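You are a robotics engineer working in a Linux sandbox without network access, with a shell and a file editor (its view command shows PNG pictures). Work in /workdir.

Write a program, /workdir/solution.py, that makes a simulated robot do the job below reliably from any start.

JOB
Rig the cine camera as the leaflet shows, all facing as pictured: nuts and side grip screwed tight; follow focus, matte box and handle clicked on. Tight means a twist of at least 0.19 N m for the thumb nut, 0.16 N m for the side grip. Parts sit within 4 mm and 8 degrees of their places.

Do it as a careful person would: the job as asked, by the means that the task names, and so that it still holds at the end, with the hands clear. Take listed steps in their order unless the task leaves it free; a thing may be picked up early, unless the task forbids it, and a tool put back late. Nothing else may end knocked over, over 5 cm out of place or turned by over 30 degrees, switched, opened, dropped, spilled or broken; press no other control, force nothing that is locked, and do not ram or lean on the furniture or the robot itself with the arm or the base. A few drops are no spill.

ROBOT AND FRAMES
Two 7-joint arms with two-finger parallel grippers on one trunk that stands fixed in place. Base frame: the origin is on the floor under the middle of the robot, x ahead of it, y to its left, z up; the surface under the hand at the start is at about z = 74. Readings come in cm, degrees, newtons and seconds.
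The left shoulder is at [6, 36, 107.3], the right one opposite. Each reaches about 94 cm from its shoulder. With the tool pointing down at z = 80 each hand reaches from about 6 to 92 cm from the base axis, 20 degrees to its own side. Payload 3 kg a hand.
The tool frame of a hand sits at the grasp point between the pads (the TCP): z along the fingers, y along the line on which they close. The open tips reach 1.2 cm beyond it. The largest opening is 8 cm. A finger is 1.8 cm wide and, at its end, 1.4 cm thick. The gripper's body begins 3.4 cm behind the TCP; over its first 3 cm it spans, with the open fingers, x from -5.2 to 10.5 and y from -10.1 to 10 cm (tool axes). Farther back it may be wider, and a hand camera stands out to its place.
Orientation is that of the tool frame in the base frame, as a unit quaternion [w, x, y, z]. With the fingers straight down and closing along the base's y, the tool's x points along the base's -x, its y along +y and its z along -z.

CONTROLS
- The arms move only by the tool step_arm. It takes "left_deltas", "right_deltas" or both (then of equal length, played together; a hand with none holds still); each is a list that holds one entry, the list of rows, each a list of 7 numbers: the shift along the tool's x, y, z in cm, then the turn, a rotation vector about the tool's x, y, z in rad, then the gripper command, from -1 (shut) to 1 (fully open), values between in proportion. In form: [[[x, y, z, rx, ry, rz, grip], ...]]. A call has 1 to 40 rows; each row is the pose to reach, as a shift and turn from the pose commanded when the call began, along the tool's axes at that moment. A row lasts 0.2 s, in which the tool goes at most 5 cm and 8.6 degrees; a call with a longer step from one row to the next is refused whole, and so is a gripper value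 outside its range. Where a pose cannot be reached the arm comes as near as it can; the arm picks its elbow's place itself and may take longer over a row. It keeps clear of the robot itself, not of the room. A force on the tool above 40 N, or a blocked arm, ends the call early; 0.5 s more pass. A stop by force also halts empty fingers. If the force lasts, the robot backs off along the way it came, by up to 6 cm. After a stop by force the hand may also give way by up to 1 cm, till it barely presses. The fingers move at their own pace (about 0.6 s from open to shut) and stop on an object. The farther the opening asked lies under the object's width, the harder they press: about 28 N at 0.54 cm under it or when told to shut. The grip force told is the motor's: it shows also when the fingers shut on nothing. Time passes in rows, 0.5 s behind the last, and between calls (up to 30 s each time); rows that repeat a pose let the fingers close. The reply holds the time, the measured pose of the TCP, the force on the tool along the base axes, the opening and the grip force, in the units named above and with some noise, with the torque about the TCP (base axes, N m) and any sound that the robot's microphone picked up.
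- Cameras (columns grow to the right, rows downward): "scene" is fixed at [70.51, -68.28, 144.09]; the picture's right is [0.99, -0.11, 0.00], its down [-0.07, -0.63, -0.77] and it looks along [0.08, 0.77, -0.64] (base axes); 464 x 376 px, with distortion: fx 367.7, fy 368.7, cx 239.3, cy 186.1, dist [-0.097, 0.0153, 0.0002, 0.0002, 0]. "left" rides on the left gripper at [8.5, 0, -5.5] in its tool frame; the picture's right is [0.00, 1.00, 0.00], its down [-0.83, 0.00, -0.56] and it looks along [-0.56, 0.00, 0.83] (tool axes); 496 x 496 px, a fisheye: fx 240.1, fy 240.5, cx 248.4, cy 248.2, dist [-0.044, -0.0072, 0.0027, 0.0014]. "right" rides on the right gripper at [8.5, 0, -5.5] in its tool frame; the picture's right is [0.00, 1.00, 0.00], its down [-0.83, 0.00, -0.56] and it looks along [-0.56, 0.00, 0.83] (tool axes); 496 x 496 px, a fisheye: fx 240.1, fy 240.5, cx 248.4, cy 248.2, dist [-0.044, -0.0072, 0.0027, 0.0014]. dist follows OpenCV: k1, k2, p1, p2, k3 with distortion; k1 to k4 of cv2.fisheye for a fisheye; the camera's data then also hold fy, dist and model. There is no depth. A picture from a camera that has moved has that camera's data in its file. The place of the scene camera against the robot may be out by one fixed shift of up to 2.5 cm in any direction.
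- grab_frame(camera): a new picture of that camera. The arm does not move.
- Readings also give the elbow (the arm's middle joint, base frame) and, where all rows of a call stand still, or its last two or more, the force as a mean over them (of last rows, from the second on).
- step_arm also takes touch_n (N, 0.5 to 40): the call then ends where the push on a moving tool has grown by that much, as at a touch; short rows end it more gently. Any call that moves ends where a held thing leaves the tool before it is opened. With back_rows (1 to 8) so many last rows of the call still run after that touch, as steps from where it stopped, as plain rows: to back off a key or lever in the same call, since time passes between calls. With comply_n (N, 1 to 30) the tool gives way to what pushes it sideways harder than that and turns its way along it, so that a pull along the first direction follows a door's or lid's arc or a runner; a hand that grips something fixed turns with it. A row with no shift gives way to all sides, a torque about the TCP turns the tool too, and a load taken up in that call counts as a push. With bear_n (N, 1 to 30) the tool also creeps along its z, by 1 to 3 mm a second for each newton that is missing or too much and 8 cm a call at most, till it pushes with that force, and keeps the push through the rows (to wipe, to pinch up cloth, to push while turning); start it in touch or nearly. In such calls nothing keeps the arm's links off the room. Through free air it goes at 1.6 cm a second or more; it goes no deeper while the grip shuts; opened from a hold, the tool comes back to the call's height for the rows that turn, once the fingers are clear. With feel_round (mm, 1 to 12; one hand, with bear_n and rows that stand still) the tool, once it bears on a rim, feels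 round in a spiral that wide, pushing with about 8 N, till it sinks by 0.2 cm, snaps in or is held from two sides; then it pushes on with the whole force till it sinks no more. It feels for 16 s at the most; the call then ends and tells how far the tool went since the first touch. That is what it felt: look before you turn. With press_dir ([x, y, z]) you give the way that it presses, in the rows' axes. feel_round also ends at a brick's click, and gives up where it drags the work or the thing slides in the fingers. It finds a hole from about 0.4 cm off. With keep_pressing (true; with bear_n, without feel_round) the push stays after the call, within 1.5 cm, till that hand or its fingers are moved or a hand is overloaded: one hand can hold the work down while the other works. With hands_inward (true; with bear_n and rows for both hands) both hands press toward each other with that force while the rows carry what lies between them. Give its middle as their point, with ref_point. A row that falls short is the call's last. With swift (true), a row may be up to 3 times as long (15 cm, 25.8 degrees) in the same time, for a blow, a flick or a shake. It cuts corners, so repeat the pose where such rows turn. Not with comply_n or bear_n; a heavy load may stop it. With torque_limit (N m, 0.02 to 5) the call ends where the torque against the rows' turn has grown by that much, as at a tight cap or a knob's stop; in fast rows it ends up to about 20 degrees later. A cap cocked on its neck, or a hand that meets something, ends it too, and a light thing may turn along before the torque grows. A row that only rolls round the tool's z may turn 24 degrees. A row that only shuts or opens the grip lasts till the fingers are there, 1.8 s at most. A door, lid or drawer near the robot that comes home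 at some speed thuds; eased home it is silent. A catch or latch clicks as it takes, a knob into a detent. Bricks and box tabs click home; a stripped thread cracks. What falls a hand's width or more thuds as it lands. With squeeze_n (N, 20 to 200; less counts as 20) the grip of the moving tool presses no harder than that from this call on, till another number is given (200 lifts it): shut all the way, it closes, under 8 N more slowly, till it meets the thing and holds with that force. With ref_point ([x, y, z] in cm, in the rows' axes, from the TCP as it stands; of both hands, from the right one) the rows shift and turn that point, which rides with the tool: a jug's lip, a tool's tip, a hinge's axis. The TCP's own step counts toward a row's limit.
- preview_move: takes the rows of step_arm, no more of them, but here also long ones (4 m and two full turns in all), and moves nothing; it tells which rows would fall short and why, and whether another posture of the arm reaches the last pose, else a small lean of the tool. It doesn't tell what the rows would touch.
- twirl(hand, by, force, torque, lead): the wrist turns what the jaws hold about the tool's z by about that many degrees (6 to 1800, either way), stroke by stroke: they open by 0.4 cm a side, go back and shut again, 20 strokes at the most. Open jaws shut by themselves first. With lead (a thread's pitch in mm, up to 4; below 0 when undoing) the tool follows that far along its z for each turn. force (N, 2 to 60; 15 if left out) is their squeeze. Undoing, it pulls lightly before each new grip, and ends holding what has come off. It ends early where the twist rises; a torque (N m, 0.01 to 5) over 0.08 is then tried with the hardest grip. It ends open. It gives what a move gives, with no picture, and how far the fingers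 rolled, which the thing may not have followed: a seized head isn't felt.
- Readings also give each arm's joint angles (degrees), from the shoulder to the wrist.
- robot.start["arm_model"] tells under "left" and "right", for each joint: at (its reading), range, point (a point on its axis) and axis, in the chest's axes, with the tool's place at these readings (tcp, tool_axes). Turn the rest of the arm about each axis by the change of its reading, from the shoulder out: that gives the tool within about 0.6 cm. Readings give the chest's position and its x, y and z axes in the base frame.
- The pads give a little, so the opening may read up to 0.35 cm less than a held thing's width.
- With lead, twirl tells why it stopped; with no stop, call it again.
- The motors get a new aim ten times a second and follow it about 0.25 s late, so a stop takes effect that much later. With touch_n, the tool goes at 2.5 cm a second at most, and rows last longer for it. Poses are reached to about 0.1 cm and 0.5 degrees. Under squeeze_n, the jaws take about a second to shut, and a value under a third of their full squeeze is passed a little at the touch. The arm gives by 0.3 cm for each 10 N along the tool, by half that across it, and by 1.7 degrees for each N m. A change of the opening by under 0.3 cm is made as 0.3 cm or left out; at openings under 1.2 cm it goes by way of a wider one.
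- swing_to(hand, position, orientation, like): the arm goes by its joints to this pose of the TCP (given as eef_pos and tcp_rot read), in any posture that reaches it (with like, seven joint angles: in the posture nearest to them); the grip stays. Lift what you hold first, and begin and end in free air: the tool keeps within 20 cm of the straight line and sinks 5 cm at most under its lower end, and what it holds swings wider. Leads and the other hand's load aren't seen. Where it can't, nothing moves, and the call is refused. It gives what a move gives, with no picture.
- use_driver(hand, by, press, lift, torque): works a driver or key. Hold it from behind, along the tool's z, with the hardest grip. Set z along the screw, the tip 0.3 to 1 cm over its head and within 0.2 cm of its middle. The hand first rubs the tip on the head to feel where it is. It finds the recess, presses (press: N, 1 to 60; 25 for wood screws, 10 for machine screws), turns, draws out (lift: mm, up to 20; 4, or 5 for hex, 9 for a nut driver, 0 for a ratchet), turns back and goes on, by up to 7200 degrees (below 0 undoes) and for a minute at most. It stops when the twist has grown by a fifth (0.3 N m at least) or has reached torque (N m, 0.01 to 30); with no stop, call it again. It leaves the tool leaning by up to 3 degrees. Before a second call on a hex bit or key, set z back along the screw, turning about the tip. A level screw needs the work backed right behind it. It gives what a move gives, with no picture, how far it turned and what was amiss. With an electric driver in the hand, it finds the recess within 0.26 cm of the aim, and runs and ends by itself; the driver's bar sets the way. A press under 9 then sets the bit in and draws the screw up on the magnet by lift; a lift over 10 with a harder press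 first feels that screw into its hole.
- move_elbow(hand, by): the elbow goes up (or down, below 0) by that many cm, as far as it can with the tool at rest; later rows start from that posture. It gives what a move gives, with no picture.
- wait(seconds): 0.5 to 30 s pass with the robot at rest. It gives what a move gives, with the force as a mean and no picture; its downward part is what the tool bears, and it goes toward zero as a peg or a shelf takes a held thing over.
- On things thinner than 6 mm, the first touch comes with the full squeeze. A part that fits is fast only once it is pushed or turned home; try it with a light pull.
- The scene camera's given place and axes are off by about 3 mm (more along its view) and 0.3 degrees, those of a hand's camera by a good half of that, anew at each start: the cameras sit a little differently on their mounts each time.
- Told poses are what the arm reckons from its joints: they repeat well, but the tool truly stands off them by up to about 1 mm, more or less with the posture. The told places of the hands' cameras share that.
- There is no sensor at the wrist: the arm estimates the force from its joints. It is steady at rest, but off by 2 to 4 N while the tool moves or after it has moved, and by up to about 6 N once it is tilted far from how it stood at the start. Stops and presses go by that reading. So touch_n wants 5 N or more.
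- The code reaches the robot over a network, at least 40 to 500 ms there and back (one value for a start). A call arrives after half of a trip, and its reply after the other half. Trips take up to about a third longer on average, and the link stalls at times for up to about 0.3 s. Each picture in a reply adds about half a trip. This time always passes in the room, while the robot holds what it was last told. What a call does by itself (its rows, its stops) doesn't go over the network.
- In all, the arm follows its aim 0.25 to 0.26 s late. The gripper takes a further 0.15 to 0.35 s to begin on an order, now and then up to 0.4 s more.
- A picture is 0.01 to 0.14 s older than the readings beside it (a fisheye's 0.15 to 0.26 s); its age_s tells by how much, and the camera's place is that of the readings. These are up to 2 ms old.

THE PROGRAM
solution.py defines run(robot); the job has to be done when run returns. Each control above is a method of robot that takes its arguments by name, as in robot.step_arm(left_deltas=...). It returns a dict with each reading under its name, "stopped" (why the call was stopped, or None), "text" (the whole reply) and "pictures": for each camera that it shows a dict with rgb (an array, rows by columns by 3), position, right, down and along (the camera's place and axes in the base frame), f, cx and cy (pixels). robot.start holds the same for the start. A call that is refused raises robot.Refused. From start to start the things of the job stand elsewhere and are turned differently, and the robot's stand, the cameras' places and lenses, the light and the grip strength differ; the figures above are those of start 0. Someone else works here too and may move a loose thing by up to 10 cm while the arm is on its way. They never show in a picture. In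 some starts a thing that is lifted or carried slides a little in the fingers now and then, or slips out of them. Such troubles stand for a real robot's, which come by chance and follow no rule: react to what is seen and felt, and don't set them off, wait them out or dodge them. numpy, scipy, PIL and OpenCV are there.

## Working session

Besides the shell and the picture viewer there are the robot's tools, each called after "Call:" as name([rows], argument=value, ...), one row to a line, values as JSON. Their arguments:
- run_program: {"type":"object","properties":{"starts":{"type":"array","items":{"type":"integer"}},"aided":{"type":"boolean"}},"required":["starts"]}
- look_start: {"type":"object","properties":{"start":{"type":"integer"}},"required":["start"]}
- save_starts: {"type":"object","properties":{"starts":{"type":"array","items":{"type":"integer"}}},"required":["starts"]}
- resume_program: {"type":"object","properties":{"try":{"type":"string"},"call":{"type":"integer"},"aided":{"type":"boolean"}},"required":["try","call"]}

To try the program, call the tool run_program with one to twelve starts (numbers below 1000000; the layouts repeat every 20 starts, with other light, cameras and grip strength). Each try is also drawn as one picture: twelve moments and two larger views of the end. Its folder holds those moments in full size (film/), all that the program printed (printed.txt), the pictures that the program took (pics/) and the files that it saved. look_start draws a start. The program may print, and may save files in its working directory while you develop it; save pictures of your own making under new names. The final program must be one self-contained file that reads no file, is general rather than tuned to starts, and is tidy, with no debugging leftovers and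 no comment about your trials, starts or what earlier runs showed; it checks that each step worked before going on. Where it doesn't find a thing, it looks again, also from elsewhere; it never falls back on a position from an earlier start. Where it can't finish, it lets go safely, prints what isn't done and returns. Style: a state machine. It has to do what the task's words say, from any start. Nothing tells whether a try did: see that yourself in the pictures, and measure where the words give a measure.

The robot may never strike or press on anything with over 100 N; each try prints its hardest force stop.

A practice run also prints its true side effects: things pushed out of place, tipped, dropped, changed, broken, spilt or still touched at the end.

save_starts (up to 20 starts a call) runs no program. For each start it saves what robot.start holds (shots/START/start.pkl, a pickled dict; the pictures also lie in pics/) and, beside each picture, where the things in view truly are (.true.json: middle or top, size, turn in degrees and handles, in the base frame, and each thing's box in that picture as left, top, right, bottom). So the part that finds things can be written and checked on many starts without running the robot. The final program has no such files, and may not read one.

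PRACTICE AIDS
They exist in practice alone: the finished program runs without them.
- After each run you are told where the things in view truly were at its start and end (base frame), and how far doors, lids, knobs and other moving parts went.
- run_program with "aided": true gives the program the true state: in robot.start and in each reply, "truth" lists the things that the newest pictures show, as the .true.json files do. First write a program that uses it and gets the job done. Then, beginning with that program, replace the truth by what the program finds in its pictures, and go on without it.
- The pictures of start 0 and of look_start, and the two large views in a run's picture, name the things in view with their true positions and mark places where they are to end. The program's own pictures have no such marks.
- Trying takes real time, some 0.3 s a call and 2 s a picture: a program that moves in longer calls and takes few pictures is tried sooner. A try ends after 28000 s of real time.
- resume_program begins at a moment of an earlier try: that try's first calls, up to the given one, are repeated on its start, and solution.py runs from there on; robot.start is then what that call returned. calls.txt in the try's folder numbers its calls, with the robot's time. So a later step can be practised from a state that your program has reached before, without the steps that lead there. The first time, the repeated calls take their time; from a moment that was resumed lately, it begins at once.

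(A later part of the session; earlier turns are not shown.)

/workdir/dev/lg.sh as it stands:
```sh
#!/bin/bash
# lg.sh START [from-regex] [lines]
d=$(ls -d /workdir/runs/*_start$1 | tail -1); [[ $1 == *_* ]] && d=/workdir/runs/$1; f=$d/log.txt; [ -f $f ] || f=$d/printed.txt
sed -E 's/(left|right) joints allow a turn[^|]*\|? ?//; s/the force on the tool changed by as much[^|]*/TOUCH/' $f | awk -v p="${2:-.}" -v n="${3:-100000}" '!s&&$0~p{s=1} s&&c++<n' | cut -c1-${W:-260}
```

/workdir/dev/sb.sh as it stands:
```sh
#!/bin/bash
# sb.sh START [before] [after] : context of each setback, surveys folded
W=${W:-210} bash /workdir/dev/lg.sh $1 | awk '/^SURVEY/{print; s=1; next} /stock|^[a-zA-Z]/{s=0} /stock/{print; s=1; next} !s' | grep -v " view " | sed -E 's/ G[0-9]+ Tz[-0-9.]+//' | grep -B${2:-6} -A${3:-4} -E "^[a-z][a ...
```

Call:
run_program(starts=[41,218,202,257,226,277,229,252], aided=true)

```text
start 41: the program ran to its end; ended at 1060 s after 497 calls; force stops 0; side effects: none; picture: runs/037_start41/film.png
truly, at the start (base frame, cm): rod base middle [53.7, -9.6, 80.5], turned -27.0 degrees; cine camera middle [65.0, 16.2, 77.9], turned -91.0 degrees; orange filter frame middle [49.6, 24.5, 79.6], turned -91.0 degrees; teal filter frame middle [49.7, 29.0, 79.6], turned -91.0 degrees; brick battery middle [53.5, 12.2, 78.0], turned -91.0 degrees; top plate middle [51.3, -49.7, 76.0], turned -169.0 degrees; cage post middle [57.6, -29.2, 78.0], turned -92.0 degrees; cage post middle [57.4, -34.2, 78.0], turned -92.0 degrees; camera microphone middle [62.8, -35.9, 76.4], turned -92.0 degrees; field monitor middle [65.1, -45.4, 78.0], turned -92.0 degrees; follow focus middle [50.5, 18.0, 77.0], turned -91.0 degrees; matte box middle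 [63.1, 28.7, 79.7], turned -91.0 degrees; thumb nut middle [47.6, -28.9, 75.1], turned 88.0 degrees; thumb nut middle [47.4, -34.4, 75.1], turned 88.0 degrees; side grip middle [52.5, -31.5, 78.8], turned 88.0 degrees; top handle middle [68.5, -31.5, 77.4], turned -92.0 degrees
truly, at the end (base frame, cm): rod base middle [51.7, -7.4, 80.5], turned -90.0 degrees; cine camera middle [53.6, -7.0, 81.5], turned -90.0 degrees; orange filter frame middle [53.5, 3.5, 83.8], turned -90.0 degrees; teal filter frame middle [53.5, 1.6, 83.8], turned -89.0 degrees; brick battery middle [53.6, -17.9, 81.6], turned -90.0 degrees; top plate middle [53.6, -10.0, 86.1], turned -90.0 degrees; cage post middle [49.3, -12.1, 81.6], turned -92.0 degrees; cage post middle [57.8, -12.1, 81.6], turned -65.0 degrees; camera microphone middle [57.6, -7.4, 88.0], turned -90.0 degrees; field monitor middle [53.6, -12.1, 94.6], turned -88.0 degrees; follow focus middle [52.0, -2.5, 78.6], turned -90.0 degrees; matte box middle [53.6, 3.3, 81.3], turned -90.0 degrees; thumb nut middle [57.8, -12.1, 86.7], turned 79.0 degrees; thumb nut middle [49.4, -12.1, 86.7], turned 49.0 degrees; side grip middle [46.1, -18.2, 79.4], turned 88.0 degrees; top handle middle [53.6, -9.2, 89.0], turned -89.0 degrees
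The camera is rigged.
SETBACKS {} t 1060 cpu 64 views 81

start 218: the program ran to its end; ended at 1035 s after 522 calls; force stops 1, the hardest at 40 N; side effects: none; picture: runs/037_start218/film.png
truly, at the start (base frame, cm): rod base middle [81.5, 11.0, 80.5], turned 105.0 degrees; cine camera middle [75.6, 37.3, 77.9], turned -170.0 degrees; orange filter frame middle [60.0, 44.5, 79.6], turned -90.0 degrees; teal filter frame middle [60.0, 49.0, 79.6], turned -90.0 degrees; brick battery middle [64.0, 32.2, 78.0], turned -90.0 degrees; top plate middle [61.9, -27.3, 76.1], turned 101.0 degrees; cage post middle [67.3, -11.2, 78.0], turned -90.0 degrees; cage post middle [67.3, -16.2, 78.0], turned -90.0 degrees; camera microphone middle [72.8, -17.8, 76.4], turned -90.0 degrees; field monitor middle [75.4, -27.2, 78.0], turned -90.0 degrees; follow focus middle [59.1, 40.2, 76.0], turned -10.0 degrees; matte box middle [73.5, 48.8, 79.7], turned -90.0 degrees; thumb nut middle [57.3, -11.3, 75.1], turned 90.0 degrees; thumb nut middle [57.3, -16.8, 75.1], turned 90.0 degrees; side grip middle [62.3, -13.7, 78.8], turned 90.0 degrees; top handle middle [78.3, -13.2, 77.4], turned -90.0 degrees
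truly, at the end (base frame, cm): rod base middle [56.5, 9.7, 80.5], turned -80.0 degrees; cine camera middle [58.3, 10.5, 81.5], turned -80.0 degrees; orange filter frame middle [56.5, 20.7, 83.8], turned -80.0 degrees; teal filter frame middle [56.8, 19.0, 83.8], turned -79.0 degrees; brick battery middle [60.1, -0.3, 81.6], turned -81.0 degrees; top plate middle [58.8, 7.5, 86.1], turned -80.0 degrees; cage post middle [63.3, 6.2, 81.6], turned -55.0 degrees; cage post middle [55.0, 4.8, 81.6], turned -80.0 degrees; camera microphone middle [62.3, 10.7, 88.0], turned -80.0 degrees; field monitor middle [59.2, 5.4, 94.6], turned -80.0 degrees; follow focus middle [56.0, 14.7, 78.6], turned -80.0 degrees; matte box middle [56.5, 20.6, 81.3], turned -80.0 degrees; thumb nut middle [55.0, 4.8, 86.7], turned 9.0 degrees; thumb nut middle [63.3, 6.2, 86.7], turned 98.0 degrees; side grip middle [52.8, -1.8, 79.4], turned 100.0 degrees; top handle middle [58.7, 8.3, 89.0], turned -80.0 degrees
The camera is rigged.
SETBACKS {} t 1035 cpu 77 views 84

start 202: the program ran to its end; ended at 1188 s after 592 calls; force stops 0; side effects: none; picture: runs/037_start202/film.png
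truly, at the start (base frame, cm): rod base middle [66.5, -3.5, 80.5], turned 159.0 degrees; cine camera middle [65.5, 26.3, 77.9], turned -90.0 degrees; orange filter frame middle [50.0, 34.5, 79.6], turned -90.0 degrees; teal filter frame middle [50.0, 39.0, 79.6], turned -90.0 degrees; brick battery middle [54.0, 22.2, 78.0], turned -90.0 degrees; top plate middle [52.4, -35.9, 76.1], turned -89.0 degrees; cage post middle [58.2, -21.8, 78.0], turned -89.0 degrees; cage post middle [58.3, -26.8, 78.0], turned -89.0 degrees; camera microphone middle [63.8, -28.3, 76.4], turned -89.0 degrees; field monitor middle [66.4, -37.7, 78.0], turned -89.0 degrees; follow focus middle [50.9, 28.0, 77.0], turned -90.0 degrees; matte box middle [67.8, 38.8, 79.7], turned -70.0 degrees; thumb nut middle [48.2, -22.0, 75.1], turned 91.0 degrees; thumb nut middle [48.3, -27.5, 75.1], turned 91.0 degrees; side grip middle [53.2, -24.4, 78.8], turned 91.0 degrees; top handle middle [69.2, -23.7, 77.4], turned -89.0 degrees
truly, at the end (base frame, cm): rod base middle [52.5, -1.1, 80.5], turned -90.0 degrees; cine camera middle [54.3, -0.7, 81.5], turned -91.0 degrees; orange filter frame middle [54.4, 9.8, 83.8], turned -90.0 degrees; teal filter frame middle [54.3, 7.9, 83.8], turned -90.0 degrees; brick battery middle [54.3, -11.6, 81.6], turned -91.0 degrees; top plate middle [54.3, -3.6, 86.1], turned -90.0 degrees; cage post middle [58.5, -5.7, 81.6], turned -63.0 degrees; cage post middle [50.1, -5.7, 81.6], turned -89.0 degrees; camera microphone middle [58.3, -1.1, 88.0], turned -90.0 degrees; field monitor middle [54.3, -5.8, 94.6], turned -90.0 degrees; follow focus middle [52.8, 3.9, 78.6], turned -90.0 degrees; matte box middle [54.3, 9.6, 81.3], turned -90.0 degrees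; thumb nut middle [58.5, -5.8, 86.7], turned 148.0 degrees; thumb nut middle [50.1, -5.8, 86.7], turned 59.0 degrees; side grip middle [46.8, -11.8, 79.4], turned 91.0 degrees; top handle middle [54.3, -2.8, 89.0], turned -90.0 degrees
follow focus: it slipped out of the fingers
teal filter: it slipped out of the fingers
The camera is rigged.
SETBACKS {'follow focus': 1, 'teal filter': 1} t 1188 cpu 120 views 108

start 257: the program ran to its end; ended at 1463 s after 699 calls; force stops 0; side effects: none; picture: runs/037_start257/film.png
truly, at the start (base frame, cm): rod base middle [58.9, 10.0, 80.5], turned -56.0 degrees; cine camera middle [65.5, 36.3, 77.9], turned -90.0 degrees; orange filter frame middle [50.0, 44.5, 79.6], turned -90.0 degrees; teal filter frame middle [50.0, 49.0, 79.6], turned -90.0 degrees; brick battery middle [54.0, 32.2, 78.0], turned -90.0 degrees; top plate middle [51.9, -32.1, 75.9], turned 113.0 degrees; cage post middle [57.5, -11.1, 78.0], turned -89.0 degrees; cage post middle [57.6, -16.1, 78.0], turned -89.0 degrees; camera microphone middle [63.1, -17.5, 76.4], turned -89.0 degrees; field monitor middle [65.9, -26.8, 78.0], turned -89.0 degrees; follow focus middle [50.9, 38.0, 77.0], turned -90.0 degrees; matte box middle [63.5, 48.8, 79.7], turned -90.0 degrees; thumb nut middle [47.5, -11.3, 75.1], turned 91.0 degrees; thumb nut middle [47.6, -16.8, 75.1], turned 91.0 degrees; side grip middle [52.5, -13.7, 78.8], turned 91.0 degrees; top handle middle [68.5, -12.8, 77.4], turned -89.0 degrees
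truly, at the end (base frame, cm): rod base middle [51.8, 9.4, 80.5], turned -90.0 degrees; cine camera middle [53.7, 9.8, 81.5], turned -90.0 degrees; orange filter frame middle [53.8, 20.2, 83.8], turned -90.0 degrees; teal filter frame middle [53.8, 18.4, 83.8], turned -90.0 degrees; brick battery middle [53.6, -1.0, 81.6], turned -91.0 degrees; top plate middle [53.7, 6.8, 86.1], turned -90.0 degrees; cage post middle [57.9, 4.7, 81.6], turned -62.0 degrees; cage post middle [49.5, 4.8, 81.6], turned -89.0 degrees; camera microphone middle [57.8, 9.4, 88.0], turned -91.0 degrees; field monitor middle [53.7, 4.7, 94.6], turned -90.0 degrees; follow focus middle [52.2, 14.3, 78.6], turned -90.0 degrees; matte box middle [53.8, 20.1, 81.3], turned -90.0 degrees; thumb nut middle [49.5, 4.8, 86.7], turned 146.0 degrees; thumb nut middle [57.9, 4.7, 86.7], turned 142.0 degrees; side grip middle [46.1, -1.3, 79.4], turned 91.0 degrees; top handle middle [53.7, 7.6, 89.0], turned -90.0 degrees
top plate: it slipped out of the fingers
top plate: it is no longer where it was seen
top plate: it isn't to be seen
top plate: the right hand was held up: stopped in row 6 (right hand): the held thing left the tool; the commanded pose is now the measured one
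thumb nut: the fingers didn't close on it
The camera is rigged.
SETBACKS {'top plate': 4, 'thumb nut': 1} t 1463 cpu 204 views 154

start 226: the program ran to its end; ended at 1358 s after 617 calls; force stops 1, the hardest at 40 N; side effects: none; picture: runs/037_start226/film.png
truly, at the start (base frame, cm): rod base middle [60.6, 3.8, 80.5], turned 26.0 degrees; cine camera middle [70.5, 31.3, 77.9], turned -90.0 degrees; orange filter frame middle [55.0, 39.5, 79.6], turned -90.0 degrees; teal filter frame middle [55.0, 44.0, 79.6], turned -90.0 degrees; brick battery middle [59.0, 27.2, 78.0], turned -90.0 degrees; top plate middle [57.5, -31.5, 76.1], turned -144.0 degrees; cage post middle [63.6, -15.6, 78.0], turned -94.0 degrees; cage post middle [63.2, -20.6, 78.0], turned -94.0 degrees; camera microphone middle [68.6, -22.6, 76.4], turned -94.0 degrees; field monitor middle [70.5, -32.1, 78.0], turned -94.0 degrees; follow focus middle [55.9, 33.0, 77.0], turned -90.0 degrees; matte box middle [68.5, 43.8, 79.7], turned -90.0 degrees; thumb nut middle [53.6, -15.0, 75.1], turned 86.0 degrees; thumb nut middle [53.2, -20.5, 75.1], turned 86.0 degrees; side grip middle [58.4, -17.8, 78.8], turned 86.0 degrees; top handle middle [74.4, -18.4, 77.4], turned -94.0 degrees
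truly, at the end (base frame, cm): rod base middle [53.8, 5.2, 80.5], turned -90.0 degrees; cine camera middle [55.7, 5.6, 81.5], turned -90.0 degrees; orange filter frame middle [55.7, 16.1, 83.8], turned -90.0 degrees; teal filter frame middle [55.7, 14.3, 83.8], turned -90.0 degrees; brick battery middle [55.6, -5.2, 81.6], turned -90.0 degrees; top plate middle [55.7, 2.6, 86.1], turned -91.0 degrees; cage post middle [59.8, 0.6, 81.6], turned -66.0 degrees; cage post middle [51.4, 0.6, 81.6], turned -94.0 degrees; camera microphone middle [59.7, 5.2, 88.0], turned -90.0 degrees; field monitor middle [55.6, 0.5, 94.6], turned -90.0 degrees; follow focus middle [54.1, 10.2, 78.6], turned -90.0 degrees; matte box middle [55.7, 16.0, 81.3], turned -90.0 degrees; thumb nut middle [51.4, 0.6, 86.7], turned -72.0 degrees; thumb nut middle [59.8, 0.6, 86.7], turned 78.0 degrees; side grip middle [48.1, -5.5, 79.4], turned 86.0 degrees; top handle middle [55.7, 3.5, 89.0], turned -90.0 degrees
follow focus: it slipped out of the fingers
top plate: it slipped out of the fingers
top plate: it is no longer where it was seen
The camera is rigged.
SETBACKS {'follow focus': 1, 'top plate': 2} t 1358 cpu 225 views 118

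start 277: the program ran to its end; ended at 1072 s after 520 calls; force stops 0; side effects: none; picture: runs/037_start277/film.png
truly, at the start (base frame, cm): rod base middle [58.9, 10.0, 80.5], turned -56.0 degrees; cine camera middle [65.5, 36.3, 77.9], turned -90.0 degrees; orange filter frame middle [50.0, 44.5, 79.6], turned -90.0 degrees; teal filter frame middle [50.0, 49.0, 79.6], turned -90.0 degrees; brick battery middle [54.0, 32.2, 78.0], turned -90.0 degrees; top plate middle [51.9, -32.1, 75.9], turned 113.0 degrees; cage post middle [57.5, -11.0, 78.0], turned -89.0 degrees; cage post middle [57.6, -16.0, 78.0], turned -89.0 degrees; camera microphone middle [63.2, -17.5, 76.4], turned -89.0 degrees; field monitor middle [65.9, -26.8, 78.0], turned -89.0 degrees; follow focus middle [50.9, 38.0, 77.0], turned -90.0 degrees; matte box middle [63.5, 48.8, 79.7], turned -90.0 degrees; thumb nut middle [47.5, -11.3, 75.1], turned 91.0 degrees; thumb nut middle [47.6, -16.8, 75.1], turned 91.0 degrees; side grip middle [52.6, -13.7, 78.8], turned 91.0 degrees; top handle middle [68.5, -12.8, 77.4], turned -89.0 degrees
truly, at the end (base frame, cm): rod base middle [51.9, 9.3, 80.5], turned -91.0 degrees; cine camera middle [53.8, 9.8, 81.5], turned -91.0 degrees; orange filter frame middle [53.9, 20.2, 83.8], turned -90.0 degrees; teal filter frame middle [53.9, 18.4, 83.8], turned -90.0 degrees; brick battery middle [53.6, -1.1, 81.6], turned -91.0 degrees; top plate middle [53.8, 6.8, 86.1], turned -91.0 degrees; cage post middle [57.9, 4.6, 81.6], turned -61.0 degrees; cage post middle [49.5, 4.7, 81.6], turned -89.0 degrees; camera microphone middle [57.8, 9.3, 88.0], turned -90.0 degrees; field monitor middle [53.7, 4.7, 94.6],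 turned -89.0 degrees; follow focus middle [52.3, 14.3, 78.6], turned -91.0 degrees; matte box middle [53.9, 20.1, 81.3], turned -90.0 degrees; thumb nut middle [49.5, 4.7, 86.7], turned 56.0 degrees; thumb nut middle [57.9, 4.6, 86.7], turned 85.0 degrees; side grip middle [46.2, -1.3, 79.4], turned 91.0 degrees; top handle middle [53.7, 7.6, 89.0], turned -90.0 degrees
The camera is rigged.
SETBACKS {} t 1072 cpu 74 views 85

start 229: the program ran to its end; ended at 1306 s after 630 calls; force stops 0; side effects: none; picture: runs/037_start229/film.png
truly, at the start (base frame, cm): rod base middle [59.7, -8.8, 80.5], turned 101.0 degrees; cine camera middle [60.5, 16.3, 77.9], turned -90.0 degrees; orange filter frame middle [45.0, 24.5, 79.6], turned -90.0 degrees; teal filter frame middle [45.0, 29.0, 79.6], turned -90.0 degrees; brick battery middle [49.0, 12.2, 78.0], turned -90.0 degrees; top plate middle [49.6, -46.7, 76.1], turned -72.0 degrees; cage post middle [52.0, -31.0, 78.0], turned -85.0 degrees; cage post middle [52.5, -35.9, 78.0], turned -85.0 degrees; camera microphone middle [58.1, -37.1, 76.4], turned -85.0 degrees; field monitor middle [61.4, -46.2, 78.0], turned -85.0 degrees; follow focus middle [43.2, 36.0, 75.5], turned 73.0 degrees; matte box middle [58.5, 28.8, 79.7], turned -90.0 degrees; thumb nut middle [42.1, -31.8, 75.1], turned 95.0 degrees; thumb nut middle [42.5, -37.3, 75.1], turned 95.0 degrees; side grip middle [47.3, -33.9, 78.8], turned 95.0 degrees; top handle middle [63.2, -32.0, 77.4], turned -85.0 degrees
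truly, at the end (base frame, cm): rod base middle [51.8, -7.5, 80.5], turned -90.0 degrees; cine camera middle [53.7, -7.1, 81.5], turned -90.0 degrees; orange filter frame middle [53.7, 3.3, 83.8], turned -90.0 degrees; teal filter frame middle [53.7, 1.5, 83.8], turned -90.0 degrees; brick battery middle [53.5, -18.0, 81.6], turned -91.0 degrees; top plate middle [53.7, -10.1, 86.1], turned -90.0 degrees; cage post middle [49.4, -12.1, 81.6], turned -85.0 degrees; cage post middle [57.8, -12.2, 81.6], turned -57.0 degrees; camera microphone middle [57.7, -7.6, 88.0], turned -90.0 degrees; field monitor middle [53.6, -12.3, 94.6], turned -90.0 degrees; follow focus middle [52.1, -2.6, 78.6], turned -90.0 degrees; matte box middle [53.7, 3.2, 81.3], turned -90.0 degrees; thumb nut middle [49.4, -12.2, 86.7], turned -24.0 degrees; thumb nut middle [57.8, -12.2, 86.7], turned 94.0 degrees; side grip middle [46.0, -18.2, 79.4], turned 96.0 degrees; top handle middle [53.6, -9.3, 89.0], turned -90.0 degrees
follow focus: the fingers met something on the way to it
follow focus: the fingers met something on the way to it
follow focus: the fingers met something on the way to it
thumb nut: it is no longer where it was seen
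The camera is rigged.
SETBACKS {'follow focus': 3, 'thumb nut': 1} t 1306 cpu 87 views 118

start 252: the program ran to its end; ended at 1278 s after 570 calls; force stops 0; side effects: none; picture: runs/037_start252/film.png
truly, at the start (base frame, cm): rod base middle [66.1, -6.2, 80.5], turned 8.0 degrees; cine camera middle [74.1, 21.0, 77.9], turned -89.0 degrees; orange filter frame middle [58.4, 28.9, 79.6], turned -89.0 degrees; teal filter frame middle [58.3, 33.4, 79.6], turned -89.0 degrees; brick battery middle [62.7, 16.7, 78.0], turned -89.0 degrees; top plate middle [60.4, -49.0, 75.7], turned -71.0 degrees; cage post middle [66.5, -27.0, 78.0], turned -90.0 degrees; cage post middle [66.5, -32.0, 78.0], turned -90.0 degrees; camera microphone middle [72.0, -33.6, 76.4], turned -90.0 degrees; field monitor middle [74.5, -43.0, 78.0], turned -90.0 degrees; follow focus middle [59.5, 22.4, 77.0], turned -89.0 degrees; matte box middle [67.5, 44.0, 76.6], turned -80.0 degrees; thumb nut middle [56.5, -27.0, 75.1], turned 90.0 degrees; thumb nut middle [56.5, -32.5, 75.1], turned 90.0 degrees; side grip middle [61.5, -29.5, 78.8], turned 90.0 degrees; top handle middle [77.5, -29.0, 77.4], turned -90.0 degrees
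truly, at the end (base frame, cm): rod base middle [58.7, -3.2, 80.5], turned -90.0 degrees; cine camera middle [60.6, -2.8, 81.5], turned -91.0 degrees; orange filter frame middle [60.7, 7.6, 83.8], turned -91.0 degrees; teal filter frame middle [60.6, 5.8, 83.8], turned -91.0 degrees; brick battery middle [60.5, -13.7, 81.6], turned -90.0 degrees; top plate middle [60.6, -5.8, 86.1], turned -91.0 degrees; cage post middle [56.3, -7.9, 81.6], turned -90.0 degrees; cage post middle [64.8, -7.9, 81.6], turned -62.0 degrees; camera microphone middle [64.6, -3.3, 88.0], turned -90.0 degrees; field monitor middle [60.5, -7.9, 94.6], turned -89.0 degrees; follow focus middle [59.0, 1.7, 78.6], turned -90.0 degrees; matte box middle [60.6, 7.5, 81.3], turned -91.0 degrees; thumb nut middle [64.7, -7.9, 86.7], turned 152.0 degrees; thumb nut middle [56.3, -7.9, 86.7], turned 57.0 degrees; side grip middle [53.0, -14.0, 79.4], turned 90.0 degrees; top handle middle [60.6, -5.0, 89.0], turned -90.0 degrees
The camera is rigged.
SETBACKS {} t 1278 cpu 83 views 84
```

```bash
cd /workdir; W=230 bash dev/sb.sh 229 9 2 | cut -c1-230
```

```text
APPROACH: follow focus t89 cpu37
   #31 t92 l n1  -> [45.98, 46.97, 105.99] w7.20 F[0, 0, 1] yaw180 J9,-24,-23,144,-11,59,-7 
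   #32 t99 r n28  -> [45.96, -47.03, 106.05] w4.23 F[1, 0, 0] yaw-180 J-55,-28,37,143,19,62,-31 
   #33 t103 l n18  -> [38.97, 41.39, 89.53] w7.20 F[1, 0, 0] yaw108 J50,-40,-86,161,-4,41,-99 
   #34 t107 l n17 {'touch_n': 12} -> [38.97, 41.38, 81.52] w7.20 F[1, 0, 1] yaw108 J72,-40,-110,159,-6,29,-104 
     fit follow focus 0.71*0.90 moved [0.08, -0.04, 0.1] [-1.8, -0.4, 0.8] ERR [-0.03, -0.09, 0.03] yaw 1.2 tilt 101.7/102.0
GRASP: follow focus t107 cpu37
   #36 t108 l n1  -> [39.06, 40.78, 80.65] w7.20 F[1, 0, 1] yaw109 J74,-42,-113,159,-7,27,-105 
   #37 t112 l n16 {'touch_n': 7} -> [39.33, 37.33, 76.79] w7.20 F[1, 1, 0] yaw109 J87,-46,-124,159,-8,17,-104 stopped in row 14 (left hand): TOUCH
follow focus: the fingers met something on the way to it
RECOVER: follow focus t112 cpu37
   #38 t114 l n5  -> [39.11, 40.0, 79.71] w7.20 F[0, 1, 0] yaw109 J77,-43,-116,159,-8,25,-104 
--
APPROACH: follow focus t148 cpu40
   #60 t152 l n1  -> [45.94, 46.96, 106.04] w7.20 F[0, 0, 1] yaw180 J-3,-23,-12,144,-5,59,-11 
   #61 t156 r n13  -> [46.13, -47.06, 106.11] w4.23 F[1, 0, -1] yaw-180 J-7,-22,-8,143,-4,59,-13 
   #62 t160 l n18  -> [38.97, 41.64, 89.68] w7.20 F[1, 2, 1] yaw108 J47,-26,-78,160,18,44,-116 
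   #63 t164 l n17 {'touch_n': 12} -> [39.04, 41.68, 81.68] w7.20 F[0, 1, 0] yaw109 J78,-30,-111,158,18,32,-122 
     fit follow focus 0.68*0.91 moved [0.1, 0.01, 0.01] [-0.5, -0.5, 0.4] ERR [0.01, -0.04, 0.02] yaw 0.6 tilt 101.6/102.0
GRASP: follow focus t164 cpu40
   #65 t165 l n1  -> [39.13, 40.95, 80.85] w7.20 F[1, 1, 2] yaw109 J80,-32,-113,158,17,29,-122 
   #66 t169 l n16 {'touch_n': 7} -> [39.51, 37.28, 76.76] w7.20 F[0, 1, 2] yaw109 J94,-40,-123,158,17,18,-122 stopped in row 15 (left hand): TOUCH
follow focus: the fingers met something on the way to it
RECOVER: follow focus t169 cpu40
   #67 t171 l n5  -> [39.17, 39.92, 79.69] w7.20 F[1, 0, 0] yaw109 J84,-34,-116,159,17,26,-122 
--
APPROACH: follow focus t202 cpu43
   #87 t206 l n1  -> [46.07, 47.0, 106.04] w7.20 F[0, 0, 2] yaw180 J-3,-23,-12,144,-5,59,-11 
   #88 t209 r n13  -> [46.13, -47.02, 106.03] w4.23 F[1, 0, 0] yaw-180 J-1,-23,-14,143,-6,59,-10 
   #89 t214 l n18  -> [38.98, 41.71, 89.72] w7.20 F[2, 1, 0] yaw108 J46,-26,-77,160,18,44,-116 
   #90 t218 l n17 {'touch_n': 12} -> [38.95, 41.8, 81.69] w7.20 F[0, 0, 1] yaw108 J78,-29,-111,158,19,32,-123 
     fit follow focus 0.71*0.90 moved [0.11, -0.04, 0.05] [-0.5, -0.3, 0.3] ERR [0.01, -0.07, 0.01] yaw 0.8 tilt 101.5/102.0
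GRASP: follow focus t218 cpu43
   #92 t219 l n1  -> [39.04, 41.03, 80.87] w7.20 F[1, 1, 0] yaw108 J81,-31,-113,158,18,30,-123 
   #93 t223 l n16 {'touch_n': 7} -> [39.43, 37.39, 76.68] w7.20 F[1, 1, 0] yaw108 J95,-39,-123,158,17,18,-122 stopped in row 16 (left hand): TOUCH
follow focus: the fingers met something on the way to it
RECOVER: follow focus t223 cpu43
   #94 t225 l n6  -> [39.19, 40.03, 79.67] w7.20 F[1, 1, 0] yaw108 J85,-33,-116,159,18,26,-122 
--
   #343 t740 r n7  -> [53.61, -10.17, 93.45] w7.98 F[2, 1, -1] yaw180 J-1,11,29,128,-8,42,34 
     refit_rig rod base 0.58*0.72 moved [-0.0, -0.02, -0.02] [-0.0, -0.0, -0.0] ERR [-0.0, -0.05, -0.02] yaw -0.5 tilt 0.0/0.0
     fit top plate 0.68*0.84 moved [0.03, -0.03, 0.01] [-2.0, 0.4, 0.2] ERR [-0.09, -0.04, 0.06] yaw -0.2 tilt 2.0/2.0
PLAN thumb nut right p0 mount lean 0/0 op 3.0/4.5 goal [ 49.4 -12.2  85.9] 30 y [0.  0.  1.8] w2.5
APPROACH: thumb nut t740 cpu63
   #345 t743 r n1  -> [53.61, -10.17, 93.48] w3.03 F[2, 0, -1] yaw180 J-1,11,29,128,-8,42,34 
   #346 t745 r n9  -> [42.06, -31.95, 87.12] w3.03 F[2, 1, 0] yaw150 J-11,-7,19,163,6,23,32 
   #347 t748 r n9 {'touch_n': 12} -> [42.09, -31.93, 83.18] w3.03 F[2, -2, 0] yaw151 J-12,2,18,163,-2,15,37 
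     fit thumb nut 0.52*0.44 moved [0.07, 0.02, -0.01] [-0.0, -0.0, -0.1] ERR [-0.07, -0.07, 0.04] yaw 0.0 tilt 0.0/0.0
thumb nut: it is no longer where it was seen
RECOVER: thumb nut t748 cpu63
   #349 t750 r n5  -> [42.05, -31.97, 87.16] w3.03 F[2, 0, -1] yaw151 J-11,-7,18,163,6,23,32 
```

```bash
cd /workdir; W=230 bash dev/sb.sh 257 8 6 | cut -c1-230; echo ======; W=230 bash dev/sb.sh 226 6 6 | cut -c1-230
```

```text
   #248 t504 r n8  -> [51.88, -33.53, 89.66] w8.00 F[1, 0, 0] yaw-158 J-25,3,26,144,19,34,-38 
   #249 t507 r n13 {'touch_n': 12} -> [51.95, -33.53, 83.69] w8.00 F[0, 1, -1] yaw-158 J-23,13,24,144,17,24,-38 
     fit top plate 0.59*0.87 moved [0.04, -0.15, 0.17] [-0.2, -0.0, -0.3] ERR [0.15, -0.09, 0.1] yaw -0.5 tilt 11.7/12.0
GRASP: top plate t507 cpu45
   #251 t508 r n1  -> [52.07, -33.52, 82.81] w8.00 F[0, 0, 0] yaw-158 J-23,15,23,144,16,23,-37 
   #252 t512 r n16 {'touch_n': 7} -> [52.01, -32.37, 76.95] w8.00 F[0, -1, 0] yaw-158 J-19,25,21,142,13,14,-35 
   #253 t514 r n1  -> [52.01, -32.39, 76.95] w6.93 F[0, -1, 0] yaw-158 J-19,25,21,142,13,14,-35 
   #254 t515 r n5 {'touch_n': 20} -> [51.99, -32.36, 77.89] w0.93 F[1, -2, 0] yaw-158 J-20,24,22,143,13,16,-36 stopped in row 3 (right hand): the held thing left the tool; the commanded pose is now the measured one
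top plate: it slipped out of the fingers
RECOVER: top plate t515 cpu45
   #255 t516 r n5  -> [52.01, -33.18, 81.8] w0.93 F[1, 0, -1] yaw-158 J-22,17,23,144,15,21,-37 
SURVEY: top plate t516 cpu45
     stock top plate [48.8, 48.6, 74.6]/89/2, thumb nut [47.6, -11.2, 74.4]/0/0, thumb nut [47.7, -16.7, 74.3]/0/0, microphone [63.2, -17.9, 74.4]/-87/0, battery [54.0, 32.2, 74.3]/-90/0, top handle [68.7, -15.8, 74.3]/-89/0, fiel
PLAN top plate left p0 mount lean 2/0 op 8.0/8.0 goal [53.7  6.9 85.2] -90 x [0.  0.  1.2] w7.0
APPROACH: top plate t557 cpu102
   #280 t588 l n1  -> [46.02, 47.05, 105.97] w8.00 F[-2, -1, 0] yaw180 J-6,-22,-9,144,-4,59,-12 
   #281 t593 r n24  -> [46.02, -46.93, 106.04] w0.93 F[1, -1, -3] yaw-180 J-30,-23,14,144,6,59,-21 
   #282 t596 l n11  -> [48.53, 48.91, 82.84] w8.00 F[0, -2, 0] yaw179 J-6,12,-9,149,12,19,-28 
     fit top plate 0.27*0.85 moved [-0.85, -0.02, 0.08] [-0.8, -1.3, -0.0] ERR [2.23, 97.65, -28.56] yaw -1.0 tilt 3.9/1.0
top plate: it is no longer where it was seen
RECOVER: top plate t596 cpu102
   #284 t598 l n6  -> [48.43, 49.0, 86.89] w8.00 F[-1, -2, -1] yaw179 J-5,4,-12,149,7,25,-24 
SURVEY: top plate t598 cpu102
     stock top plate None, thumb nut [47.6, -11.2, 74.4]/0/0, thumb nut [47.7, -16.7, 74.4]/0/0, microphone [63.2, -17.9, 74.4]/-87/0, battery [54.0, 32.2, 74.3]/-90/0, top handle [68.7, -15.8, 74.4]/-89/0, field monitor [66.0, -2
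top plate: it isn't to be seen
RECOVER: top plate t639 cpu157
   #309 t670 l n5  -> [52.26, 50.73, 103.03] w8.00 F[0, -2, -1] yaw30 J14,-9,-32,134,-6,54,-163 
SURVEY: top plate t670 cpu157
top plate: the right hand was held up: stopped in row 6 (right hand): the held thing left the tool; the commanded pose is now the measured one
RECOVER: top plate t713 cpu157
SURVEY: top plate t713 cpu157
     stock top plate [55.1, -12.2, 74.5]/88/0, thumb nut [47.2, -11.3, 74.4]/0/0, thumb nut [47.7, -16.7, 74.4]/0/0, microphone [63.2, -17.9, 74.3]/-88/0, battery [54.0, 32.2, 74.4]/-90/0, top handle [68.7, -15.8, 74.4]/-88/0, fie
PLAN top plate right p1 mount lean 0/0 op 3.0/3.0 goal [53.7  6.9 85.2] -90 x [2.1 0.  2.1] w1.0
APPROACH: top plate t774 cpu170
   #367 t788 r n1  -> [46.02, -46.97, 105.98] w2.99 F[0, -1, 1] yaw180 J-6,-23,-9,144,-4,59,-12 
--
   #477 t1025 r n22  -> [47.68, -16.7, 87.27] w4.47 F[0, 1, -1] yaw-30 J81,11,-54,145,18,29,-138 
   #478 t1027 r n9 {'touch_n': 12} -> [47.68, -16.59, 83.27] w4.47 F[1, 0, -1] yaw-30 J73,18,-44,144,30,25,-146 
     fit thumb nut 0.78*0.84 moved [0.01, -0.01, -0.01] [0.0, 0.0, -0.0] ERR [0.09, 0.06, 0.04] yaw 0.0 tilt 0.0/0.0
GRASP: thumb nut t1027 cpu181
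   #480 t1028 r n1  -> [47.67, -16.79, 82.32] w4.47 F[0, 2, -1] yaw-30 J71,20,-41,144,32,24,-148 
   #481 t1032 r n15 {'touch_n': 7} -> [47.72, -16.77, 76.32] w4.47 F[0, 0, 1] yaw-30 J61,30,-29,140,46,19,-158 
   #482 t1033 r n1  -> [47.72, -16.77, 76.32] w0.00 F[0, 0, 1] yaw-30 J61,30,-29,140,46,19,-158 
   #483 t1034 r n1  -> [47.72, -16.77, 76.32] w4.52 F[0, 0, 1] yaw-30 J61,30,-29,140,46,19,-158 
thumb nut: the fingers didn't close on it
RECOVER: thumb nut t1034 cpu181
   #484 t1036 r n5  -> [47.7, -16.78, 80.3] w4.52 F[0, 0, 0] yaw-30 J68,23,-37,142,38,23,-152 
SURVEY: thumb nut t1036 cpu181
     stock thumb nut [53.8, -16.5, 74.3]/0/0, microphone [63.2, -17.9, 74.3]/-88/0, battery [54.0, 32.2, 74.4]/-90/0, top handle [68.7, -15.8, 74.4]/-89/0, field monitor [66.0, -26.8, 74.4]/-89/0
PLAN thumb nut right p0 mount lean 0/0 op 4.5/4.5 goal [57.9  4.8 86. ] 90 y [0.  0.  1.8] w2.5
APPROACH: thumb nut t1086 cpu188
======
   #53 t142 l n15 {'touch_n': 7} -> [56.56, 56.62, 75.93] w3.74 F[-2, -2, -1] yaw-180 J-13,33,-8,126,12,22,-30 stops so far: 1, the hardest at 40 N
   #54 t143 l n1  -> [56.55, 56.61, 75.93] w1.79 F[-2, -2, -1] yaw-180 J-13,33,-8,126,12,22,-30 stops so far: 1, the hardest at 40 N
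   #55 t145 l n5 {'touch_n': 20} -> [56.55, 56.56, 78.33] w1.79 F[-2, 1, -2] yaw-180 J-12,30,-9,127,11,24,-30 stops so far: 1, the hardest at 40 N
ALIGN: follow focus t145 cpu51
   #56 t150 l n22  -> [55.6, 10.19, 88.24] w1.79 F[-3, -1, 0] yaw-180 J24,18,4,125,-2,37,29 stops so far: 1, the hardest at 40 N
   #57 t151 l n13 {'touch_n': 12} -> [55.66, 10.16, 86.03] w0.00 F[-2, -2, 3] yaw-180 J24,21,4,125,-2,34,29 stops so far: 1, the hardest at 40 N | stopped in row 5 (left hand): the held thing left the tool; the commande
follow focus: it slipped out of the fingers
RECOVER: follow focus t151 cpu51
   #58 t153 l n6  -> [55.63, 10.22, 90.1] w0.00 F[-2, -1, 2] yaw-180 J24,16,4,125,-2,39,29 stops so far: 1, the hardest at 40 N
SURVEY: follow focus t153 cpu51
     stock follow focus [55.7, 10.2, 77.3]/-91/26, side grip [58.4, -17.7, 74.4]/0/0, cage post [63.2, -20.5, 74.4]/0/0, cage post [63.6, -15.6, 74.4]/0/0, cine camera [70.6, 28.5, 74.3]/-90/0, matte box [68.6, 43.8, 74.3]/-90/0, 
PLAN follow focus left p2 MOVE lean 41/15 op 1.4/2.8 goal [74.1 11.  74. ] -90 x [ 0.  -3.2  4.1] w0.8
APPROACH: follow focus t196 cpu116
--
   #304 t661 r n1  -> [58.23, -32.5, 82.25] w7.53 F[0, 2, -1] yaw127 J-29,27,29,126,-1,39,53 stops so far: 1, the hardest at 40 N
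   #305 t665 r n16 {'touch_n': 7} -> [57.34, -31.31, 76.48] w7.53 F[0, 1, 0] yaw127 J-25,34,26,126,-4,32,55 stops so far: 1, the hardest at 40 N
   #306 t667 r n1  -> [57.34, -31.31, 76.48] w6.94 F[0, 1, -1] yaw127 J-25,34,26,126,-4,31,55 stops so far: 1, the hardest at 40 N
   #307 t668 r n5 {'touch_n': 20} -> [57.38, -31.3, 78.88] w6.94 F[0, 2, -3] yaw127 J-26,31,27,127,-2,34,54 stops so far: 1, the hardest at 40 N
ALIGN: top plate t668 cpu131
   #308 t672 r n20  -> [55.17, 2.66, 91.85] w1.68 F[0, 0, 0] yaw-180 J1,37,42,97,-16,66,46 stops so far: 1, the hardest at 40 N | stopped in row 18 (right hand): the held thing left the tool; the commanded pose is now th
top plate: it slipped out of the fingers
RECOVER: top plate t672 cpu131
   #309 t674 r n6  -> [56.25, 2.66, 95.72] w0.00 F[0, 0, -2] yaw-180 J1,36,42,94,-14,71,45 stops so far: 1, the hardest at 40 N
SURVEY: top plate t674 cpu131
     stock top plate [55.7, 3.2, 87.0]/-92/159, thumb nut [53.5, -14.9, 74.4]/0/0, thumb nut [53.2, -20.4, 74.4]/0/0, microphone [68.5, -22.9, 74.4]/-95/0, battery [59.0, 27.2, 74.3]/-90/0, top handle [74.2, -21.3, 74.5]/-93/0, fi
PLAN top plate right p2 MOVE lean 41/53 op 8.0/8.0 goal [ 55.7 -44.6  79.3] -60 x [0.  3.6 0.1] w7.0
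APPROACH: top plate t718 cpu172
   #335 t750 r n1  -> [46.0, -46.95, 105.96] w8.00 F[0, 1, 1] yaw-180 J-28,-23,12,144,5,59,-20 stops so far: 1, the hardest at 40 N
   #336 t756 l n24  -> [46.11, 47.03, 106.1] w4.52 F[0, 0, 1] yaw180 J-30,-23,14,143,6,59,-20 stops so far: 1, the hardest at 40 N
   #337 t760 r n18  -> [47.44, 5.62, 92.71] w8.00 F[1, 2, -1] yaw-167 J-62,-42,112,125,-5,32,57 stops so far: 1, the hardest at 40 N
     fit top plate 0.40*0.48 moved [0.0, 0.05, -0.11] [0.1, -0.2, 0.1] ERR [-0.06, -0.24, -1.01] yaw 0.5 tilt 159.4/21.0
top plate: it is no longer where it was seen
RECOVER: top plate t760 cpu172
   #339 t762 r n6  -> [45.13, 6.77, 95.72] w8.00 F[0, 2, 0] yaw-167 J-55,-40,107,125,-6,37,58 stops so far: 1, the hardest at 40 N
SURVEY: top plate t762 cpu172
     stock top plate [55.6, 3.0, 86.3]/-92/21, thumb nut [53.5, -14.9, 74.4]/0/0, thumb nut [53.2, -20.4, 74.4]/0/0, microphone [68.5, -23.0, 74.4]/-95/0, battery [59.0, 27.2, 74.3]/-90/0, top handle [74.2, -21.3, 74.4]/-93/0, fie
PLAN top plate left p1 mount lean 21/0 op 3.0/3.0 goal [55.6  2.7 85.3] -90 x [2.1 0.  2.1] w1.0
APPROACH: top plate t807 cpu208
```

```bash
cd /workdir; export OMP_NUM_THREADS=1 OPENBLAS_NUM_THREADS=1; W=200 bash dev/lg.sh 229 "PLAN follow" 200 | grep -E "PLAN|view|TOUCH|GRASP" | sed -n 1,60p | grep -E -B1 "PLAN|GRASP|TOUCH" | head -40; python3 dev/rv.py 22 1 229:10; cat src/25_kinds.py
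```

```text
PLAN follow focus left p1 MOVE lean 40/60 op 7.2/7.2 goal [51.5 47.6 74. ] 0 y [ 0.  -5.1  3.9] w5.2
   #35 view 10 left
GRASP: follow focus t107 cpu37
   #37 t112 l n16 {'touch_n': 7} -> [39.33, 37.33, 76.79] w7.20 F[1, 1, 0] G0 Tz-0.24 yaw109 J87,-46,-124,159,-8,17,-104 stopped in row 14 (left hand): TOUCH
--
   #59 view 18 right
PLAN follow focus left p1 MOVE lean 42/60 op 7.2/7.2 goal [51.5 47.6 74. ] 0 y [ 0.  -5.1  3.9] w5.2
   #64 view 19 left
GRASP: follow focus t164 cpu40
   #66 t169 l n16 {'touch_n': 7} -> [39.51, 37.28, 76.76] w7.20 F[0, 1, 2] G0 Tz-0.18 yaw109 J94,-40,-123,158,17,18,-122 stopped in row 15 (left hand): TOUCH
--
   #86 view 27 right
PLAN follow focus left p1 MOVE lean 41/60 op 7.2/7.2 goal [51.5 47.6 74. ] 0 y [ 0.  -5.1  3.9] w5.2
   #91 view 28 left
GRASP: follow focus t218 cpu43
   #93 t223 l n16 {'touch_n': 7} -> [39.43, 37.39, 76.68] w7.20 F[1, 1, 0] G0 Tz-0.30 yaw108 J95,-39,-123,158,17,18,-122 stopped in row 16 (left hand): TOUCH
--
   #113 view 36 right
PLAN follow focus left p1 MOVE lean 42/60 op 7.2/7.2 goal [51.5 47.6 74. ] 0 y [ 0.  -5.1  3.9] w5.2
   #118 view 37 left
GRASP: follow focus t272 cpu47
   #120 t277 l n17 {'touch_n': 7} -> [39.59, 37.2, 76.71] w7.20 F[1, 1, 0] G0 Tz-0.25 yaw109 J94,-40,-123,158,16,17,-121 stopped in row 17 (left hand): TOUCH
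   #125 view 38 left
   #127 t297 l n14 {'touch_n': 6} -> [52.73, 42.48, 78.39] w5.13 F[2, -1, 3] G25 Tz-0.30 yaw-180 J15,56,-25,88,10,101,-16 stopped in row 13 (left hand): TOUCH
   #130 view 39 left
PLAN follow focus left p0 mount lean 0/0 op 3.8/2.3 goal [53.7 -2.7 75.9] -90 x [0. 0. 2.] w1.8
   #134 view 40 left
GRASP: follow focus t311 cpu47
--
   #143 view 42 left
   #145 t337 l n13 {'touch_n': 7} -> [53.68, -2.59, 78.11] w1.80 F[2, -1, 2] G24 Tz-0.13 yaw-0 J36,37,3,111,-3,32,-139 stopped in row 13 (left hand): TOUCH
   #150 view 43 left
PLAN side grip right p0 mount lean 0/0 op 5.0/5.0 goal [ 46.1 -18.3  75. ] -0 y [0.  0.  7.3] w3.0
   #154 view 44 right
GRASP: side grip t356 cpu50
--
   #163 view 46 right
   #165 t378 r n11 {'touch_n': 7} -> [46.0, -18.26, 82.81] w2.76 F[0, 2, -2] G24 Tz0.12 yaw-179 J22,11,1,149,-2,20,25 stopped in row 11 (right hand): TOUCH


class Pinch:
    """Where the fingers close on a part: along `axis`, on `width` cm round `centre`.

    An inside pinch enters a hollow with the fingers closer together and then spreads them.
    One that doesn't `mount` only serves to move the part about on the table.
    """

    def __init__(self, axis, centre, width, inside=False, mounts=True, price=0):
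        self.axis, self.centre, self.width = np.eye(3)["xyz".index(axis)], np.array(centre, float), width
        self.inside, self.mounts, self.price = inside, mounts, price
        self.nearly_shut = width - 0.4 if inside else width + 0.3
        self.openings = [width - 0.9] if inside else [min(8.0, width + more) for more in (2.0, 1.2, 0.55)]

    def shallowness(self, tool):
        return np.linalg.norm(tool[:3, 3] - self.centre)

    def tools(self, first=0, back=0.0):
        """The hand's poses all round the closing line from a first angle on, in the part's frame."""
        ahead = np.array([1.0, 0, 0]) if self.axis[2] else -UP
        for side, angle in itertools.product(BOTH, range(first - 180, 180, 15)):
            z = Rotation.from_rotvec(self.axis * np.radians(angle)).apply(ahead)
            yield backed(pose(self.centre, np.c_[np.cross(side * self.axis, z), side * self.axis, z]), back)


class Kind:
    """A sort of part.  `fold` counts the turns about its z that leave it the same (0: any).

    `perch` is the height of the rails on which it may lie.
    """

    def __init__(self, solids, pinches, fold=1, perch=0.0):
        self.shape, self.pinches, self.fold, self.perch = Shape(solids), pinches, fold, perch
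        self.mass = np.average([solid.corners.mean(0) for solid in solids], 0,
                               [ConvexHull(solid.corners).volume for solid in solids])
        self.rests = [self.tidied(rest) for rest in self.find_rests()]
        self.grips = [(pinch, twin @ tool) for pinch in pinches for tool in pinch.tools()
                      for twin in self.twins()[:1 if fold else 6]]
        self.patterns = {}

    def spare_pinches(self):
        """Pinches wherever two faces of the part lie opposite, dearer the farther from its weight."""
        for k in range(0 if self.fold else 1, 3):
            axis, across = np.eye(3)[k], np.arange(3) != k
            cells = Grid(self.shape.low[across] - 0.1, self.shape.high[across], 0.2).cells
            points = np.insert(cells, k, 0, axis=-1).reshape(-1, 3)
            back, front = (1e4 - cast([(self.shape, np.eye(4))], eye, unit(points - eye))[0].reshape(cells.shape[:2])
                           for eye in (-1e4 * axis, 1e4 * axis))
            flat = (back + front > 0.5) & (back + front < 7.6)
            for face in (back, front):
                flat &= face > maximum_filter(face, 7) - 0.06
            patch = uniform_filter(1.0 * flat, 7, mode="constant")
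            price = 1.5 * np.linalg.norm(cells - self.mass[across], axis=-1) + 10 * (1 - patch)
            price[~flat | (patch < 0.15)] = np.inf
            while price.min() < np.inf:
                at = np.unravel_index(price.argmin(), price.shape)
                centre = np.insert(cells[at], k, (front[at] - back[at]) / 2)
                yield Pinch("xyz"[k], centre, front[at] + back[at], mounts=False, price=3 + price[at])
                price[np.linalg.norm(cells - cells[at], axis=-1) < 0.6 + 0.1 * self.shape.radius] = np.inf

    def all_grips(self):
        """The grips and the spare ones, as far as the hand has room for them round the part."""
        spare = [(pinch, tool) for pinch in self.spare_pinches() for tool in [*pinch.tools(), *pinch.tools(7, 0.7)]]
        return [(pinch, tool) for pinch, tool in self.grips + spare if self.admits(pinch, tool)]

    def admits(self, pinch, tool):
        """Whether nothing but the pads meets the part as the fingers close."""
        return clearance(gripper(tool, pinch.nearly_shut), [(self.shape, np.eye(4))], 0.01) >= 0

    def bites(self, pinch, tool):
        """Whether the pads, drawn back as they are, still get hold of the part inside their rims."""
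        across, along = np.linspace(-0.7, 0.7, 6), np.linspace(-0.25, 0.95, 6)
        pads = (itertools.product(across, [side * (pinch.width / 2 - 0.08)], along) for side in BOTH)
        return pinch.shallowness(tool) < 0.9 or pinch.shallowness(tool) < 2.2 and not pinch.inside \
            and all(self.shape.distance(apply(tool, list(pad)), 0.01) < 0 for pad in pads)

    def laid(self, down):
        """The pose in which the part touches a level top with the given side down."""
        rot = Rotation.align_vectors([-UP], [down])[0].as_matrix()
        span = self.shape.corners @ rot.T
        return pose(-np.r_[(span.min(0) + span.max(0))[:2] / 2, span[:, 2].min()], rot)

    def find_rests(self):
        """The poses in which the part lies steadily on a level top, the upright one first."""
        hull = ConvexHull(self.shape.corners)
        depths = -hull.equations @ np.r_[self.mass, 1]
        downs = [-UP]
        for k in np.argsort(depths):
            down = hull.equations[k, :3]
            steady = depths[k] <= depths[hull.equations[:, :3] @ down > 0.97].min() + 1e-6
            inside = (hull.equations @ np.r_[self.mass + (depths[k] - 1e-3) * down, 1] < 0).all()
            if steady and inside and not any(self.alike(down, other, 23) for other in downs):
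                downs.append(down)
        return [self.laid(down) for down in downs]

    def tumbles(self):
        """The rests, and poses all round in which the part might lean on other things."""
        downs = [-rest[2, :3] for rest in self.rests]
        for down in unit(np.random.default_rng(0).normal(size=(600, 3))):
            if not any(self.alike(down, other, 17) for other in downs):
                downs.append(down)
        return [self.laid(down) for down in downs]

    def alike(self, one, other, degrees):
        """Whether two directions in the part's frame are the same to it, within that angle."""
        if not self.fold:
            return abs(np.arccos(np.clip(one[2], -1, 1)) - np.arccos(np.clip(other[2], -1, 1))) < np.radians(degrees)
        return max(one @ other, one * (-1, -1, 1) @ other if self.fold == 2 else 0) > np.cos(np.radians(degrees))

    def twins(self):
        """The turns that leave the part the same."""
        return [pose(rot=turn("z", angle)) for angle in range(0, 360, 360 // (self.fold or 12))]

    def lookalikes(self, place):
        """Half turns of a part that might pass for it: back to front, or right way up."""
        if place[2, 2] < -0.8:
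            return [place @ pose(self.mass, turn(axis, 180)) @ pose(-self.mass) for axis in "xy"[:1 + (self.fold == 1)]]
        centre = self.shape.centre
        return [place @ pose(centre, turn("z", 180)) @ pose(-centre)] if self.fold == 1 and place[2, 2] > 0.9 else []

    def stands(self, rest, degrees=8):
        """Whether the part comes back to that rest when it is rocked by this angle."""
        place = self.rests[rest]
        corners = apply(place, self.shape.corners) - apply(place, self.mass)
        rocked = [turn("z", bearing) @ turn("x", degrees) @ UP for bearing in range(0, 360, 30)]
        return (corners @ np.transpose(rocked)).min(0).max() < corners[:, 2].min()

    def straightened(self, place):
        rot = turn("z", heading(place) if self.fold else 0)
        return pose(apply(place, self.shape.centre) - rot @ self.shape.centre, rot)

    def tidied(self, place):
        """The pose with a round part's y laid level, and a part that nearly stands stood straight."""
        if tilt(place) < 2 + 11 / self.shape.radius and not self.perch:
            return self.straightened(place)
        if self.fold or tilt(place) > 170:
            return place
        return place @ pose(rot=turn("z", np.degrees(np.arctan2(place[2, 1], place[2, 0]))))


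def aside(axis, centre, width):
    return Pinch(axis, centre, width, mounts=False)


BASE = Kind(rod_base(), [Pinch("x", (2.45, 0, 5.25), 5.25, inside=True), aside("y", (10.6, 0, 5.4), 6.28)]
            + [aside("y", (-9.77, side * 3, 2.7), 1.46) for side in BOTH])
del BASE.rests[1:]
FOCUS = Kind(follow_focus(), [Pinch("x", (0, 0, 2.0), 1.76), aside("y", (0, -5.13, 3.9), 5.2)])
GRIP = Kind(side_grip(), [Pinch("y", (0, 0, 7.3), 3.0)], fold=0)
POST = Kind(cage_post(), [Pinch("y", (0, 0, 6.3), 1.56)], fold=0)
del POST.rests[2:]
CAMERA = Kind(cine_camera(), [Pinch("y", (-1.5, 0, 5.8), 5.5), Pinch("y", (-1.5, 0, 6.7), 5.5, price=8)])
MATTE = Kind(matte_box(), [Pinch("y", (0.88, 0, 10.3), 3.9, inside=True),
                           Pinch("y", (1.1, 0, 10.6), 3.9, inside=True, price=8)])
TEAL_FILTER, ORANGE_FILTER = (Kind(filter_frame(paint), [Pinch("y", (0, 0, 9.6), 2.55)], fold=2)
                              for paint in (TEAL, ORANGE))
PLATE = Kind(top_plate(), [Pinch("x", (0, 0, 1.25), 6.98), Pinch("x", (2.1, 0, 2.08), 1.0, price=8)], perch=0.9)
NUT = Kind(thumb_nut(), [Pinch("y", (0, 0, 1.85), 2.5), aside("y", (0, 0, 0.9), 2.5)], fold=0)
MIC = Kind(microphone(), [Pinch("y", (0.15, 0, 2.8), 2.18)])
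BATTERY = Kind(battery(), [Pinch("y", (0, 0, 6.0), 5.36), Pinch("x", (0, 0, 6.0), 3.76)], fold=2)
HANDLE = Kind(top_handle(), [Pinch("y", (0, 0, 4.0), 2.1)])
MONITOR = Kind(field_monitor(), [Pinch("x", (0, 0, 6.0), 1.56)])
```

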